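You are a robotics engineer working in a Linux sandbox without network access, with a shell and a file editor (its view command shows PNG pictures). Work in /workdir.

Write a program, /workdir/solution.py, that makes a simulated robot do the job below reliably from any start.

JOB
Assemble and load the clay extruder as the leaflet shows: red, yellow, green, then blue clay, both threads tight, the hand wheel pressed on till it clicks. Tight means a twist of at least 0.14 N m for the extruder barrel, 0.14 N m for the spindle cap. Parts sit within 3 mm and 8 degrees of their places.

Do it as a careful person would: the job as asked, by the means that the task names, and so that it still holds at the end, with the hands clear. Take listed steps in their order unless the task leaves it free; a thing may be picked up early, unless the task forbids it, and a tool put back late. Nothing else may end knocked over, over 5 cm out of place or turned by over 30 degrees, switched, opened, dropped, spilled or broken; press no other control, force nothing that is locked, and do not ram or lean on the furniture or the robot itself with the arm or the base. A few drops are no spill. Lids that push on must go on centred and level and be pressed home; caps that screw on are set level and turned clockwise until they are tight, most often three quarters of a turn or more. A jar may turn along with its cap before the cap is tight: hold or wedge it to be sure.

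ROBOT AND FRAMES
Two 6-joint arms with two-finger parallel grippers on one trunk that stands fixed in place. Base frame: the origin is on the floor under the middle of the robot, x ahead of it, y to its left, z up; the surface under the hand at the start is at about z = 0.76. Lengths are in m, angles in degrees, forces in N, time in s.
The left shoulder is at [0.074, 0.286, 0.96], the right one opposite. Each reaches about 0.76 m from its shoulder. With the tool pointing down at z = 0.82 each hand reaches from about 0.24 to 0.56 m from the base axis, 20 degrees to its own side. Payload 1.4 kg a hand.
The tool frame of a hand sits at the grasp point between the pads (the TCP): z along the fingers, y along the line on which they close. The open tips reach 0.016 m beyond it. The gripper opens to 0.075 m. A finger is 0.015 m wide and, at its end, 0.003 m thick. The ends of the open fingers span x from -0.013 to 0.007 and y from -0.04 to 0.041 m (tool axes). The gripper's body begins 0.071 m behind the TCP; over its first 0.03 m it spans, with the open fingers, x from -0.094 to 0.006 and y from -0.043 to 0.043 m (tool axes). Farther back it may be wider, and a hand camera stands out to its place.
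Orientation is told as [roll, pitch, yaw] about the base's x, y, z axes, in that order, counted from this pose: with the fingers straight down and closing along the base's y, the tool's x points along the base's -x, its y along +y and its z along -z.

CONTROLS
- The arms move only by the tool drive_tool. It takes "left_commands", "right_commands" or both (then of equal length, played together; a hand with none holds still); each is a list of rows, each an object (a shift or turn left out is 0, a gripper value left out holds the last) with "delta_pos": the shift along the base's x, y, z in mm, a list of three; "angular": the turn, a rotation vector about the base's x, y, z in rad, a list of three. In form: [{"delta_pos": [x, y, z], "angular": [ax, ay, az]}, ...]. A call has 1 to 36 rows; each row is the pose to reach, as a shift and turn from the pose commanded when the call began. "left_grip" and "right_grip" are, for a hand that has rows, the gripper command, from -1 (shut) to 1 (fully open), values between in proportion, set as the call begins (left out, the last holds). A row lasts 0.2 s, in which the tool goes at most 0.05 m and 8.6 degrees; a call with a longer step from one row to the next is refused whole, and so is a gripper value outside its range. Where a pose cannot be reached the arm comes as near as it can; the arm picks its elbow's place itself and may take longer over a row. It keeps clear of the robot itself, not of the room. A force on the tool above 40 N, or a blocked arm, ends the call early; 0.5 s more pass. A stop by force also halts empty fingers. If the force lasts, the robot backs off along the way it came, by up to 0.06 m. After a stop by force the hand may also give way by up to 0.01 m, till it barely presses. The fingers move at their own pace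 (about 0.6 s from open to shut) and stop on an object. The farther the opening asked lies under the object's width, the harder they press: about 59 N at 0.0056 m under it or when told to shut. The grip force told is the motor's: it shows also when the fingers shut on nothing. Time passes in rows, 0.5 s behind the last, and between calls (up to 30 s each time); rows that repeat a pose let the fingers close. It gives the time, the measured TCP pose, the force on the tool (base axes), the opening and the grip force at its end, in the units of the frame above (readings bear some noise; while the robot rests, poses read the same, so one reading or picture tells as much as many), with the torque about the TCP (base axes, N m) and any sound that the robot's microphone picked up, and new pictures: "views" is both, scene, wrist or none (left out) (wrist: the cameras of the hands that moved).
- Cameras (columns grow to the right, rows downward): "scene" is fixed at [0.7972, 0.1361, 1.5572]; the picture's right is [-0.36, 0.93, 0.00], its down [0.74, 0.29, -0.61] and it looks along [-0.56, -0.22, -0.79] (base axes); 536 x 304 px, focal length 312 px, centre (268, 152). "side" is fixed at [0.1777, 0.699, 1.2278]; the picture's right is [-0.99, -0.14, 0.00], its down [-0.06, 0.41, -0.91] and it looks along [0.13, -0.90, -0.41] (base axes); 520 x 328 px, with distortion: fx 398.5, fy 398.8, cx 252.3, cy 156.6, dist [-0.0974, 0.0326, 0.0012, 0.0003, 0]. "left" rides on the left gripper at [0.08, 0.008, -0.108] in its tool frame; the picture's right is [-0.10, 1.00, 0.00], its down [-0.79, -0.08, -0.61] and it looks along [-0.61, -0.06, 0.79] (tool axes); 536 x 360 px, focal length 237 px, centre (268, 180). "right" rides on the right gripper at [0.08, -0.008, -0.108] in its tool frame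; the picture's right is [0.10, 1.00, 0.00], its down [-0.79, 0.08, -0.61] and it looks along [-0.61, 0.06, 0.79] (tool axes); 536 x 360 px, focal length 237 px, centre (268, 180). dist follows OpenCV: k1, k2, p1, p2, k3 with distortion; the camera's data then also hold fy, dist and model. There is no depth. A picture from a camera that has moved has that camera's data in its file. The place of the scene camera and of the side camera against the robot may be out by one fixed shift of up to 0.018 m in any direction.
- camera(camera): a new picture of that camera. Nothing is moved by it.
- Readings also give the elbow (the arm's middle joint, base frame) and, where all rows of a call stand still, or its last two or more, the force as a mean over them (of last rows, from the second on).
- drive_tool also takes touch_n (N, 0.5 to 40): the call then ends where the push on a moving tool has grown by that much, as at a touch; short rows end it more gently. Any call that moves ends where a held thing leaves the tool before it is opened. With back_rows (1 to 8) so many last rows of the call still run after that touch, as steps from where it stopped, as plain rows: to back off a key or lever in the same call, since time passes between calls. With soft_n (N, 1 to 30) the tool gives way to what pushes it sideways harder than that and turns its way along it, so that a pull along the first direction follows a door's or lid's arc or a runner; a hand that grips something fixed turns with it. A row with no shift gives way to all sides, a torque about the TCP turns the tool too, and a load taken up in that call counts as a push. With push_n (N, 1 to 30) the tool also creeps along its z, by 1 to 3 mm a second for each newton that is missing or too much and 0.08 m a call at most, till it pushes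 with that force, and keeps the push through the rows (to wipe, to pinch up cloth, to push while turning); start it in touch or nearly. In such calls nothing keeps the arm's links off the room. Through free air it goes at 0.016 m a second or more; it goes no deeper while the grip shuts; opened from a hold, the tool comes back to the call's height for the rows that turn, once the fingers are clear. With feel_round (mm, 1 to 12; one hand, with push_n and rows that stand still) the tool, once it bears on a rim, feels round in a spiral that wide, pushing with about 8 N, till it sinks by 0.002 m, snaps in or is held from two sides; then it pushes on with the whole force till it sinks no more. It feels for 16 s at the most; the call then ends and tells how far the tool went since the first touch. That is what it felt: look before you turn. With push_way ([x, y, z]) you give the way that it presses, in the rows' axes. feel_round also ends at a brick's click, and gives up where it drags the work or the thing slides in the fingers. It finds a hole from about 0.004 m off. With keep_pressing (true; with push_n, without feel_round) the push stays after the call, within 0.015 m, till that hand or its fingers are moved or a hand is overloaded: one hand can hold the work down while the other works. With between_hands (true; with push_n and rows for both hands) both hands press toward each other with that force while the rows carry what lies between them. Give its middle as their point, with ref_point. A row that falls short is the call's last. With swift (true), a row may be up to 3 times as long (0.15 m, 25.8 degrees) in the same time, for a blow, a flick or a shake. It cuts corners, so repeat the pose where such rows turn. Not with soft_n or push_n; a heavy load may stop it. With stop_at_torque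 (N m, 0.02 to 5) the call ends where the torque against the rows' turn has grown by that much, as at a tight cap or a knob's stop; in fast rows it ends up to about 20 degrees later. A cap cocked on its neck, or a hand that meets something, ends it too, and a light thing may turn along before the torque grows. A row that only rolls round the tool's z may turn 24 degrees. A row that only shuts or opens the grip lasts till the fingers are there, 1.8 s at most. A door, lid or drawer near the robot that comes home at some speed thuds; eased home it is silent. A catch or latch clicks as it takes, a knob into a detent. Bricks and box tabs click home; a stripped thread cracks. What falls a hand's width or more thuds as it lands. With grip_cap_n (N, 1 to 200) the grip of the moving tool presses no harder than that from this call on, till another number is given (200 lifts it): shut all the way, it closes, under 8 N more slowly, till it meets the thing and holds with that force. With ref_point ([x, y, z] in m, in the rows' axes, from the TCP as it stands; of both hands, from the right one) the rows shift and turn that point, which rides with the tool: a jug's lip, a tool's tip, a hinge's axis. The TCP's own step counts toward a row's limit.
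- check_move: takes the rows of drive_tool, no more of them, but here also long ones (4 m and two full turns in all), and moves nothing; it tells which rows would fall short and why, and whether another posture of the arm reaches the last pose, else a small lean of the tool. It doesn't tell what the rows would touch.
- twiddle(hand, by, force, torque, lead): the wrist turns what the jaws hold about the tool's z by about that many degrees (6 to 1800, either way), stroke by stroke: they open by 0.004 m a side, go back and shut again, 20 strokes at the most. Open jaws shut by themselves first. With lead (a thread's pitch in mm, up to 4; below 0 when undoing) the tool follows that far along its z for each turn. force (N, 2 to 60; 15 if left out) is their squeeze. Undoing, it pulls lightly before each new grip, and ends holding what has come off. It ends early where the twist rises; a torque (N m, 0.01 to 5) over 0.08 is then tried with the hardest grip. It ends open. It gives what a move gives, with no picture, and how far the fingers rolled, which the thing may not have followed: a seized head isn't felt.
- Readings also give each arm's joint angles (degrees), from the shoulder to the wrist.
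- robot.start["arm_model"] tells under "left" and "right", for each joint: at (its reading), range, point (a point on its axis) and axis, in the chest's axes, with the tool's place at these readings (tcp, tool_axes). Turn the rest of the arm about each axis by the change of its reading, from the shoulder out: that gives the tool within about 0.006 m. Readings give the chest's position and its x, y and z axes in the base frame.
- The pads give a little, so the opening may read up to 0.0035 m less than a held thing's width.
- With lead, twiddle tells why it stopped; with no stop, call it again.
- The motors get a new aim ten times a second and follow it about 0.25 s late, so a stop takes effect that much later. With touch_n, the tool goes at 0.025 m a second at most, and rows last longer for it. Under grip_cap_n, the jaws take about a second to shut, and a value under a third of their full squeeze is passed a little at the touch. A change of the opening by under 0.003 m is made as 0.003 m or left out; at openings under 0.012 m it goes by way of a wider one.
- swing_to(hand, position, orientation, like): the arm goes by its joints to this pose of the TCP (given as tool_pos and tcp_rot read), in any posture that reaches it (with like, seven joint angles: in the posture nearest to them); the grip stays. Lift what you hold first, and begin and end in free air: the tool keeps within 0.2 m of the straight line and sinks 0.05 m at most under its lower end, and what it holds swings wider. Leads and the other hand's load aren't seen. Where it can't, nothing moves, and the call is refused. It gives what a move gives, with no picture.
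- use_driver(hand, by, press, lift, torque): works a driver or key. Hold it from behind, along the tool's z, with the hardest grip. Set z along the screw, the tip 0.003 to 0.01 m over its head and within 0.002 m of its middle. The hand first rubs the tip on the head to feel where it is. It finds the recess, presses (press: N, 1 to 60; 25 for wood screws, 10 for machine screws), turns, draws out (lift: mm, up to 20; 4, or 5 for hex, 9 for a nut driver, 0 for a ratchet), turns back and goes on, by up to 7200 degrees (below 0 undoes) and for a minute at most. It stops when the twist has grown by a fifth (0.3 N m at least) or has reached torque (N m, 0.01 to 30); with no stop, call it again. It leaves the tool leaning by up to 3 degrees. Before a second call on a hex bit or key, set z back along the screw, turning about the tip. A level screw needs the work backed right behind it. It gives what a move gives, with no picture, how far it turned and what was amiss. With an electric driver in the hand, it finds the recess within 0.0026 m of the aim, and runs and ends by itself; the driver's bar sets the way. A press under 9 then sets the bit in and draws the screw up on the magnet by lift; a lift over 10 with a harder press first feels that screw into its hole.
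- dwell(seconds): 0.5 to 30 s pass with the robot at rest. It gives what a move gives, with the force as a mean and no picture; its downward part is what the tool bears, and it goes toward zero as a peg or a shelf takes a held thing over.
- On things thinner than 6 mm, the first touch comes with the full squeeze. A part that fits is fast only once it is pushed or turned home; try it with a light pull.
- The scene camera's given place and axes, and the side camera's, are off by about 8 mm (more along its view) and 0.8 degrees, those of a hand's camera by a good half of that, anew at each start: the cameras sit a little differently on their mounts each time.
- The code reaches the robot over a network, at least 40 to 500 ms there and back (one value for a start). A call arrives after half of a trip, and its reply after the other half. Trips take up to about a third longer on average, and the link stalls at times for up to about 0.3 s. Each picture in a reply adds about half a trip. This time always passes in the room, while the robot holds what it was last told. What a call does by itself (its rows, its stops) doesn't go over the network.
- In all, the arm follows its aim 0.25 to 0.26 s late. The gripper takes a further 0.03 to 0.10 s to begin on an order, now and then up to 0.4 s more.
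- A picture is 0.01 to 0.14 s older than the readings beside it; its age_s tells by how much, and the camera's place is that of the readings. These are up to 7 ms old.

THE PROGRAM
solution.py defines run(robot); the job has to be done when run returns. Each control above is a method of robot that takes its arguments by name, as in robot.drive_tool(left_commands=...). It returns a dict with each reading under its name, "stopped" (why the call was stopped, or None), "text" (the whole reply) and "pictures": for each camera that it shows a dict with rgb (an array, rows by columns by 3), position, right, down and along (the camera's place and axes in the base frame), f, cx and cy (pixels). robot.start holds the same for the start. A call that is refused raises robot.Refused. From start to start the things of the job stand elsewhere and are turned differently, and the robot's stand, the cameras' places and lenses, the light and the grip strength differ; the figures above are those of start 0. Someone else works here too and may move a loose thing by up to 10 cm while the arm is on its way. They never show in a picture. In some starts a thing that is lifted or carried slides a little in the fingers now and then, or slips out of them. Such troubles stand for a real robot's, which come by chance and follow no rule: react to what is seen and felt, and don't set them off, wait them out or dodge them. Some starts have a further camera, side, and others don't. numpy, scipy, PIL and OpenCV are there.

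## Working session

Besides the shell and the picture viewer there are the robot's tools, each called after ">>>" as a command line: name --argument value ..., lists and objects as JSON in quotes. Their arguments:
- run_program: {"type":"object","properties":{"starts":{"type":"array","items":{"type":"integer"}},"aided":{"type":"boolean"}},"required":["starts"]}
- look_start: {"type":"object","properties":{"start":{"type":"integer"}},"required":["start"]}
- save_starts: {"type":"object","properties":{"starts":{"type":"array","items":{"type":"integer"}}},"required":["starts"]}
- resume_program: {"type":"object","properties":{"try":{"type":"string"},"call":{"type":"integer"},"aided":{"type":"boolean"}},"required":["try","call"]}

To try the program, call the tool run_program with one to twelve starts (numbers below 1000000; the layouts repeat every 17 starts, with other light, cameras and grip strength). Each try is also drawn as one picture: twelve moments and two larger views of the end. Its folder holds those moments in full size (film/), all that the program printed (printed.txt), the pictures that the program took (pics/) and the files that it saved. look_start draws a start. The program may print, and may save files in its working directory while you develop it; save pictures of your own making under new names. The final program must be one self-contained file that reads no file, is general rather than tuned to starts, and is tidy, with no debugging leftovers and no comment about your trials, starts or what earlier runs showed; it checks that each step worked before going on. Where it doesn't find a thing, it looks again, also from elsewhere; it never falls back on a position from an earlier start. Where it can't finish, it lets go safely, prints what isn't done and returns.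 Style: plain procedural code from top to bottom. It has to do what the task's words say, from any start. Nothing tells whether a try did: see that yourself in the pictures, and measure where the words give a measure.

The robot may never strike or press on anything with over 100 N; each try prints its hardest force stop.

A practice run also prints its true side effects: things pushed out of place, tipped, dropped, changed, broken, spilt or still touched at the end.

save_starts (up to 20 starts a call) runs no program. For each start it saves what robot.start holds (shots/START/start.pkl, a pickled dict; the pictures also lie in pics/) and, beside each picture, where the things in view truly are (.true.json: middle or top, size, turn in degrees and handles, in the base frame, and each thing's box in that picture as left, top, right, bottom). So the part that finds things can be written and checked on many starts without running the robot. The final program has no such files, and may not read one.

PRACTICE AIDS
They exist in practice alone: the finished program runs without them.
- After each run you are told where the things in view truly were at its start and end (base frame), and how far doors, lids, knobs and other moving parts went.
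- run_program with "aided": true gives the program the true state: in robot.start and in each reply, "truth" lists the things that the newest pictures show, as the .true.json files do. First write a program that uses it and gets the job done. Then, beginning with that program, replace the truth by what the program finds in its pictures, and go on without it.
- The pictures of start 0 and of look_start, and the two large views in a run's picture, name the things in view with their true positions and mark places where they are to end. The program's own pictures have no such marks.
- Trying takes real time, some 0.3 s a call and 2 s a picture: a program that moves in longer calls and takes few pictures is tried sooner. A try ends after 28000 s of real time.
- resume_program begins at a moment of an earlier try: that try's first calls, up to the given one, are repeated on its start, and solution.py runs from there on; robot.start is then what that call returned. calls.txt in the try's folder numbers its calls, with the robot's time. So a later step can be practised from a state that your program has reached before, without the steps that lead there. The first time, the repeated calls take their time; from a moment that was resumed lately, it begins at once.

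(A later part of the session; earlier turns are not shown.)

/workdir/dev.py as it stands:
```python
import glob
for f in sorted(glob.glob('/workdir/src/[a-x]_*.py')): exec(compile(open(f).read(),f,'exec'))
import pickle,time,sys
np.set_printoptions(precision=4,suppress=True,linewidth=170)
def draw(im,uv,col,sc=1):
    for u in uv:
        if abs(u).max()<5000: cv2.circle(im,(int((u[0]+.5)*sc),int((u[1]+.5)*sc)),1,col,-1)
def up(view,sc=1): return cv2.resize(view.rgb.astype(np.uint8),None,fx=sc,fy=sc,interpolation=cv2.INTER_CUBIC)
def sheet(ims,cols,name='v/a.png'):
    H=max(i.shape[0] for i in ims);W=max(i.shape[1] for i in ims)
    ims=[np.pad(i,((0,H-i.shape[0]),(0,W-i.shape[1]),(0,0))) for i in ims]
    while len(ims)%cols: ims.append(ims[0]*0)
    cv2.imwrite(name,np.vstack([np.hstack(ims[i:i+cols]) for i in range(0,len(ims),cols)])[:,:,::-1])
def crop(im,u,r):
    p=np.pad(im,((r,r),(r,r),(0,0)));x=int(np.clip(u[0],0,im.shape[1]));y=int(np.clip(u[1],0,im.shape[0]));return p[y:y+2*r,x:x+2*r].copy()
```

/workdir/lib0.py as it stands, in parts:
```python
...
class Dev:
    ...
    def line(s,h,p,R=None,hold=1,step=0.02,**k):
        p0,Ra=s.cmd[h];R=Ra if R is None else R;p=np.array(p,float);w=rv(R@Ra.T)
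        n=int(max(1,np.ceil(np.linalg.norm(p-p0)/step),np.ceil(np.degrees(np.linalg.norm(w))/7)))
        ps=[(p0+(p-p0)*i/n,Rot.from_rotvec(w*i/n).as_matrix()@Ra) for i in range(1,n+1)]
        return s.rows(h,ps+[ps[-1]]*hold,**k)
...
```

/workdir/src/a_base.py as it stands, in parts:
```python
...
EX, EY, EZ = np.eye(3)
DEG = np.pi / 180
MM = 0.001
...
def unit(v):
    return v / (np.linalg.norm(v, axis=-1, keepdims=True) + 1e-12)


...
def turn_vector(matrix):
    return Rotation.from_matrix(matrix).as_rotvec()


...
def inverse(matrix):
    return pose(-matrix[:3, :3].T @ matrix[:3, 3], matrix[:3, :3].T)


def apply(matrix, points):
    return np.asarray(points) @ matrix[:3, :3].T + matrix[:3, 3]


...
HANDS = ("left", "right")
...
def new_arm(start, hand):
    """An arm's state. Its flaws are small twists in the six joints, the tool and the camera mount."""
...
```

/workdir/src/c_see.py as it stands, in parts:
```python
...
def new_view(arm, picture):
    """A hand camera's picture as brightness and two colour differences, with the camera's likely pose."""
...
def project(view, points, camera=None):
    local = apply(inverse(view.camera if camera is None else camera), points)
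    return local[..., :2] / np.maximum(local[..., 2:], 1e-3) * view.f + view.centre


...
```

View /workdir/v/a.png

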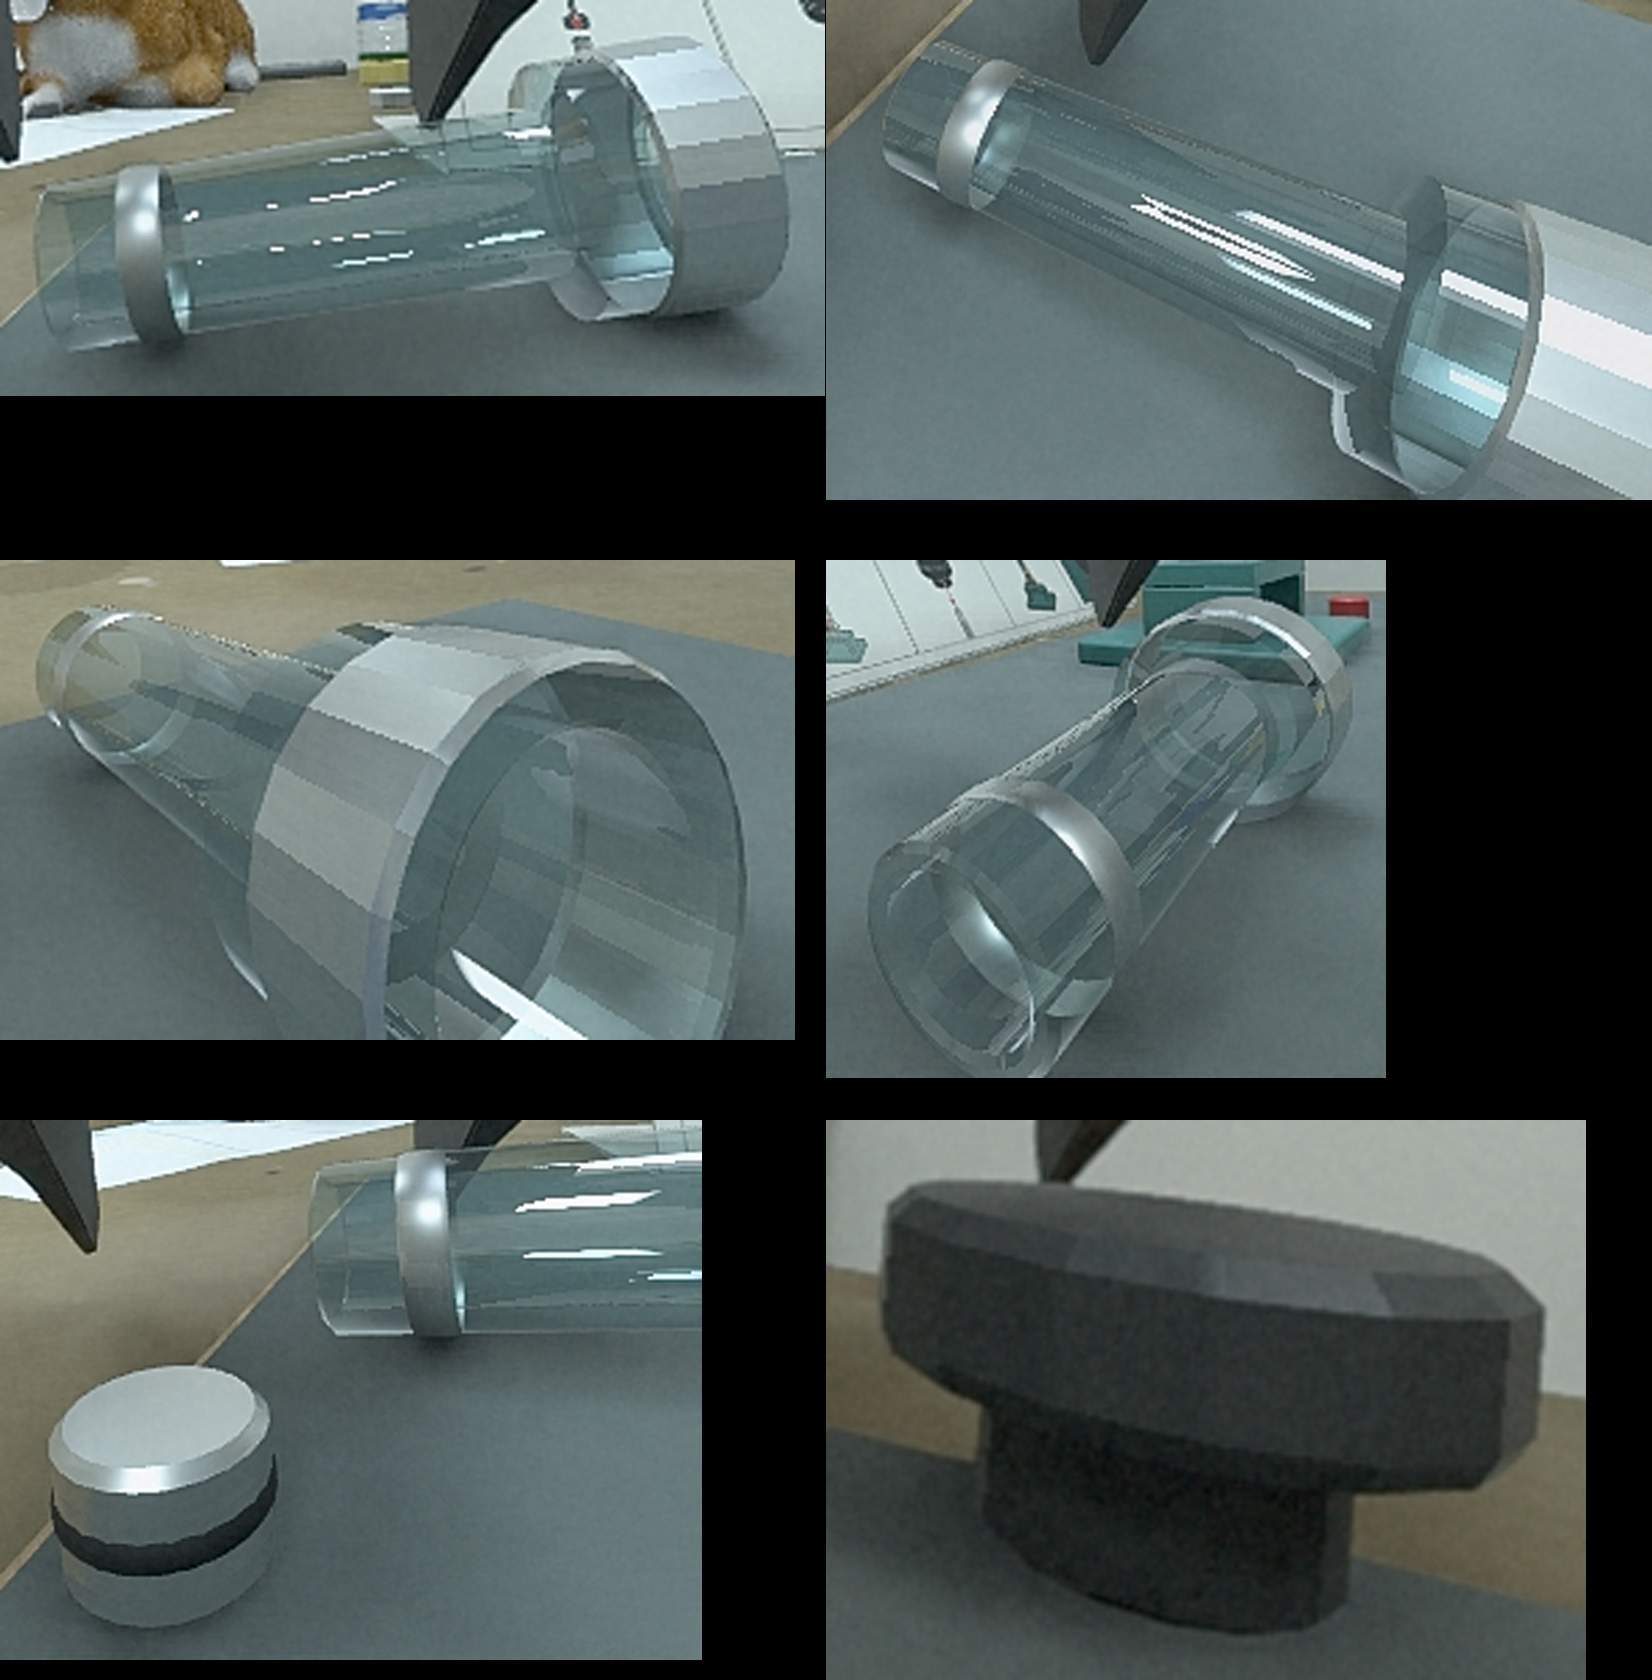

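```bash
cd /workdir && cat > t9.py <<'EOF'
from dev import *
V=[v for v in pickle.load(open('runs/006_start10/views.pkl','rb')) if v.tag=='own']
def z(v,x0,y0,x1,y1,s):
    im=v.rgb[y0:y1,x0:x1];im=(255*(im/255.)**.55).astype(np.uint8)
    im=cv2.resize(im,None,fx=s,fy=s,interpolation=cv2.INTER_CUBIC)
    for x in range(x0,x1,20): cv2.line(im,(int((x-x0+.5)*s),0),(int((x-x0+.5)*s),12),(255,0,0));cv2.putText(im,str(x),(int((x-x0)*s),24),0,.4,(255,0,0))
    for y in range(y0,y1,20): cv2.line(im,(0,int((y-y0+.5)*s)),(12,int((y-y0+.5)*s)),(255,0,0));cv2.putText(im,str(y),(14,int((y-y0)*s)+4),0,.4,(255,0,0))
    return im
sheet([z(V[0],80,140,480,340,4),z(V[3],80,140,480,340,4)],1)
EOF
python3 t9.py
```

```text
(no output)
```

View /workdir/v/a.png

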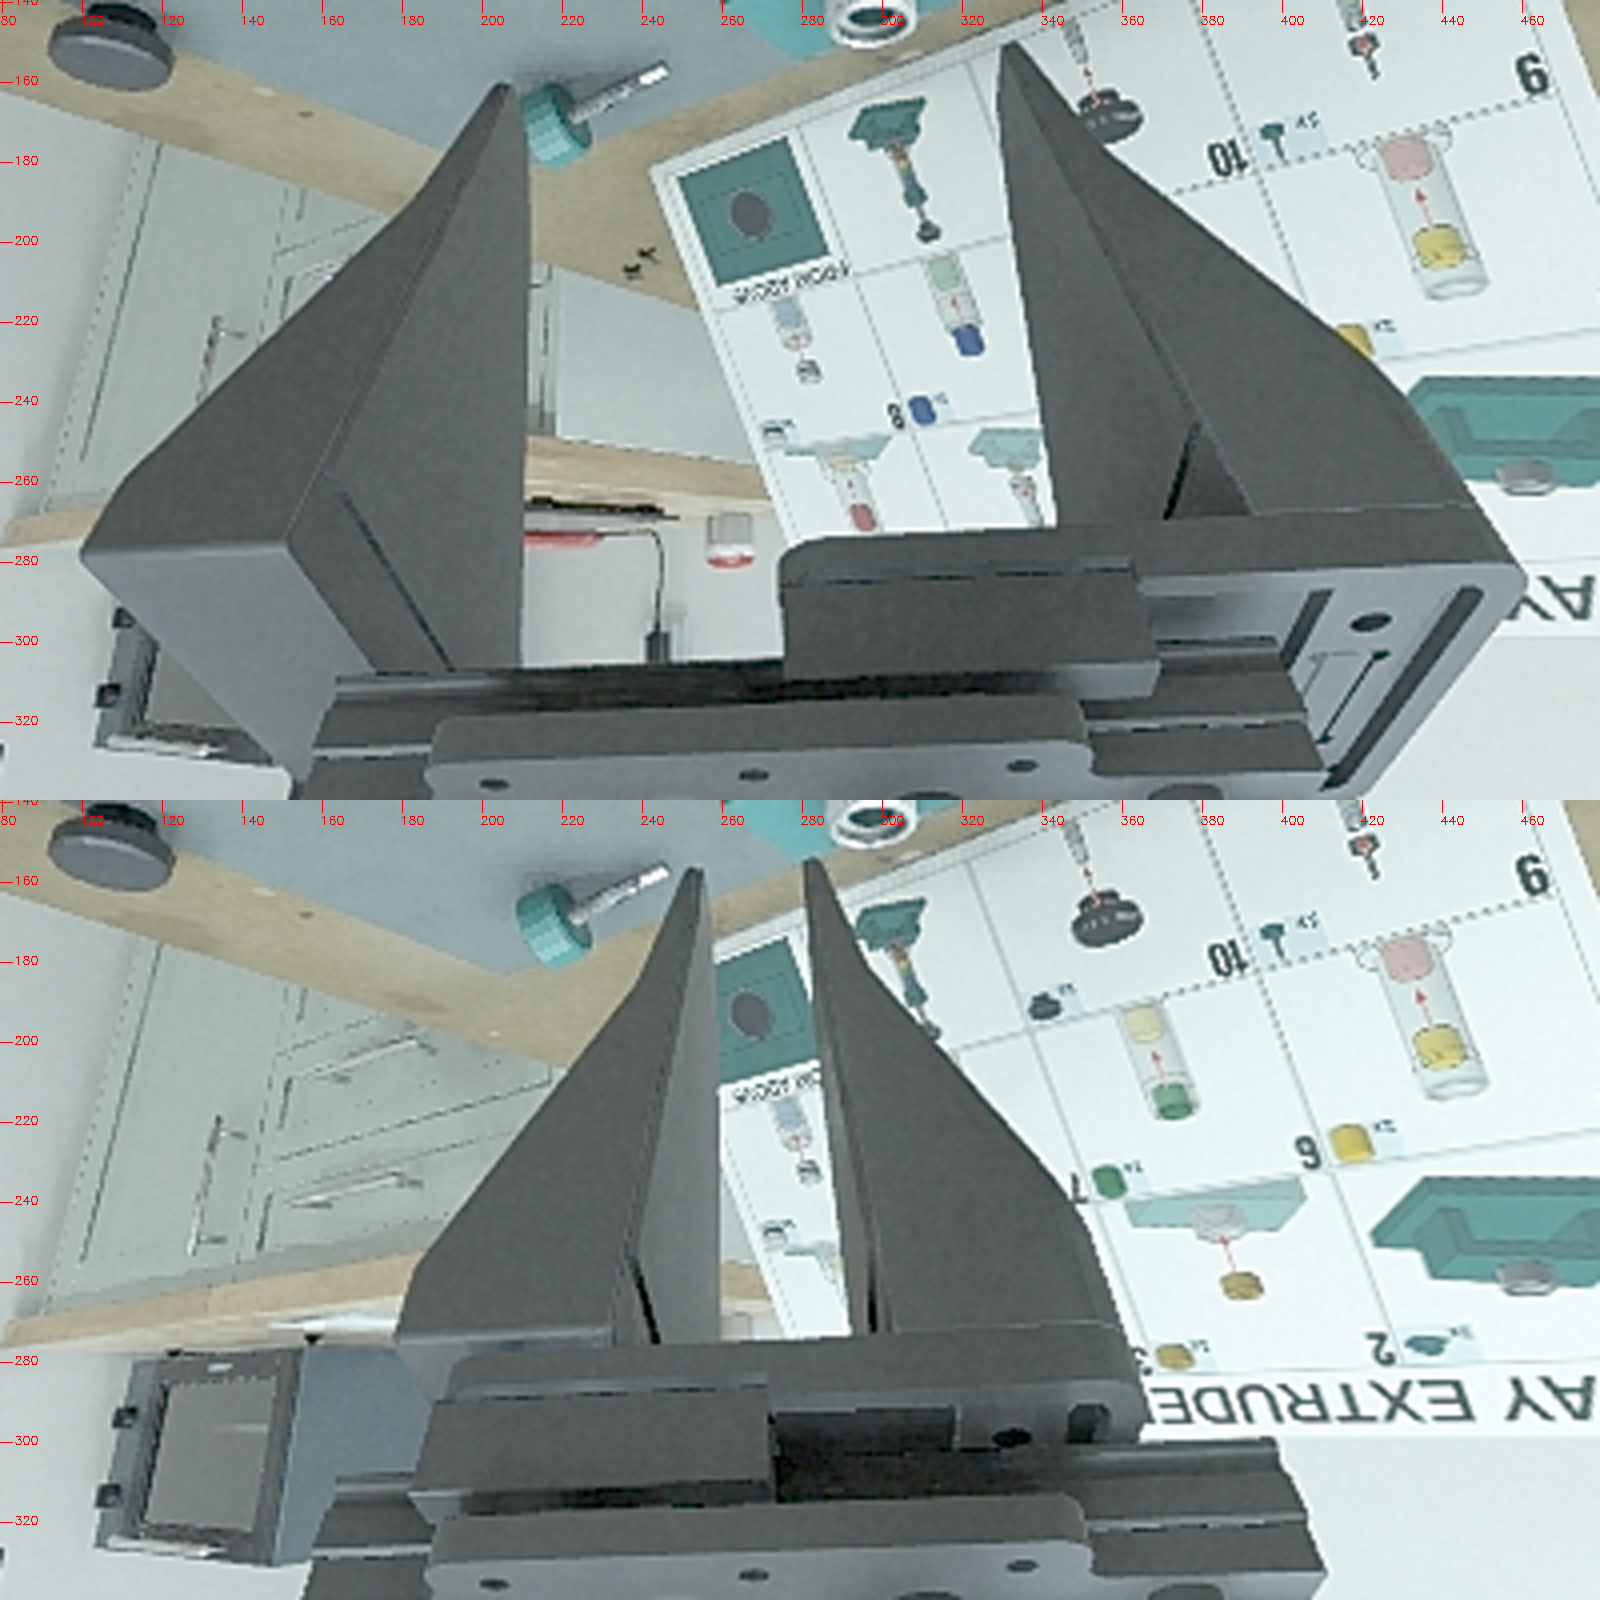

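```bash
cd /workdir && cat > t9.py <<'EOF'
from dev import *
V=[v for v in pickle.load(open('runs/006_start10/views.pkl','rb')) if v.tag=='own']
a,b=V[0],V[3];M=inverse(a.to_tool)
def r(u): u=np.array(u)/4+[80,140]-.5;return M[:3,:3]@unit(np.r_[(u-a.centre)/a.f,1])
def tri(s,u,w):
    o1=M[:3,3]-s*EY*a.opening/2;o2=M[:3,3]-s*EY*b.opening/2;d1,d2=r(u),r(w)
    t=np.linalg.lstsq(np.c_[d1,-d2],o2-o1,rcond=None)[0];return ((o1+t[0]*d1+o2+t[1]*d2)/2*[1,s,1]/MM).round(1)
for n,s,u,w in[('tip',-1,(505,84),(695,69)),('kink',-1,(412,200),(640,185)),('knee',-1,(118,490),(417,470)),('base',-1,(80,552),(392,540)),('inner',-1,(288,541),(614,526)),('tip',1,(1011,43),(812,58)),('kink',1,(1104,148),(868,168)),('knee',1,(1385,375),(1078,408)),('base',1,(1526,572),(1142,592)),('notch',1,(1198,425),(872,445))]: print(n,s,tri(s,u,w))
for s,l1,l2 in[(-1,[(528,150),(521,660)],[(714,150),(720,535)]),(1,[(998,100),(1056,525)],[(807,120),(850,530)])]:
    o1=M[:3,3]-s*EY*a.opening/2;o2=M[:3,3]-s*EY*b.opening/2;n2=np.cross(r(l2[0]),r(l2[1]))
    for u in l1: d=r(u);print('front',((o1+d*((o2-o1)@n2)/(d@n2))*[1,s,1]/MM).round(1))
ims=[]
for S in range(17):
    st=pickle.load(open('shots/%d/start.pkl'%S,'rb'))
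    for h in HANDS:
        arm=new_arm(st,h);p=st['pictures'][h]
        if S<6: print(S,h,p['f'],p['cx'],p['cy'],(arm.mount[:3,3]/MM).round(1),(turn_vector(arm.mount[:3,:3]@new_arm(pickle.load(open('shots/0/start.pkl','rb')),h).mount[:3,:3].T)/DEG).round(2))
        v=new_view(arm,p);im=up(v,3);draw(im,project(v,apply(v.to_tool,[[0,.038,.016],[0,-.038,.016]]),np.eye(4)),(255,0,0),3)
        ims.append(im[135*3:180*3,175*3:355*3])
sheet(ims[:30],3)
EOF
python3 t9.py
```

```text
tip -1 [ 5.7  2.1 15.7]
kink -1 [  8.1   7.2 -14.9]
knee -1 [  7.4  24.7 -55.7]
base -1 [  6.4  25.5 -61.9]
inner -1 [  7.4   4.7 -62.3]
tip 1 [ 6.1  1.2 15.5]
kink 1 [  6.1   7.3 -12. ]
knee 1 [  2.9  25.  -48. ]
base 1 [  5.   24.7 -68.8]
notch 1 [  6.3   4.  -54.3]
front [-4.8  0.3 12.2]
front [-57.9   3.4 -43.2]
front [-3.7 -0.3 14.7]
front [-47.9   1.8 -31.4]
0 left 237.1 268.0 180.0 [  79.9    7.7 -108.2] [0. 0. 0.]
0 right 237.1 268.0 180.0 [  79.5   -7.2 -108.4] [0. 0. 0.]
1 left 237.1 268.0 180.0 [  80.1    8.1 -108. ] [-0.04  0.08  0.07]
1 right 237.1 268.0 180.0 [  79.2   -7.7 -108.4] [-0.03  0.14  0.09]
2 left 237.1 268.0 180.0 [  79.7    7.7 -107.9] [-0.02  0.06  0.12]
2 right 237.1 268.0 180.0 [  79.9   -8.5 -107.9] [0.09 0.08 0.01]
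3 left 237.1 268.0 180.0 [  79.6    7.4 -108.1] [ 0.   -0.04  0.07]
3 right 237.1 268.0 180.0 [  80.6   -7.9 -108.8] [0.16 0.04 0.04]
4 left 237.1 268.0 180.0 [  80.3    7.7 -108.4] [0.07 0.11 0.05]
4 right 237.1 268.0 180.0 [  79.7   -6.6 -108.4] [0.13 0.14 0.08]
5 left 237.1 268.0 180.0 [  79.9    7.9 -108.1] [0.07 0.06 0.05]
5 right 237.1 268.0 180.0 [  79.4   -7.3 -108.3] [0.12 0.11 0.09]
```

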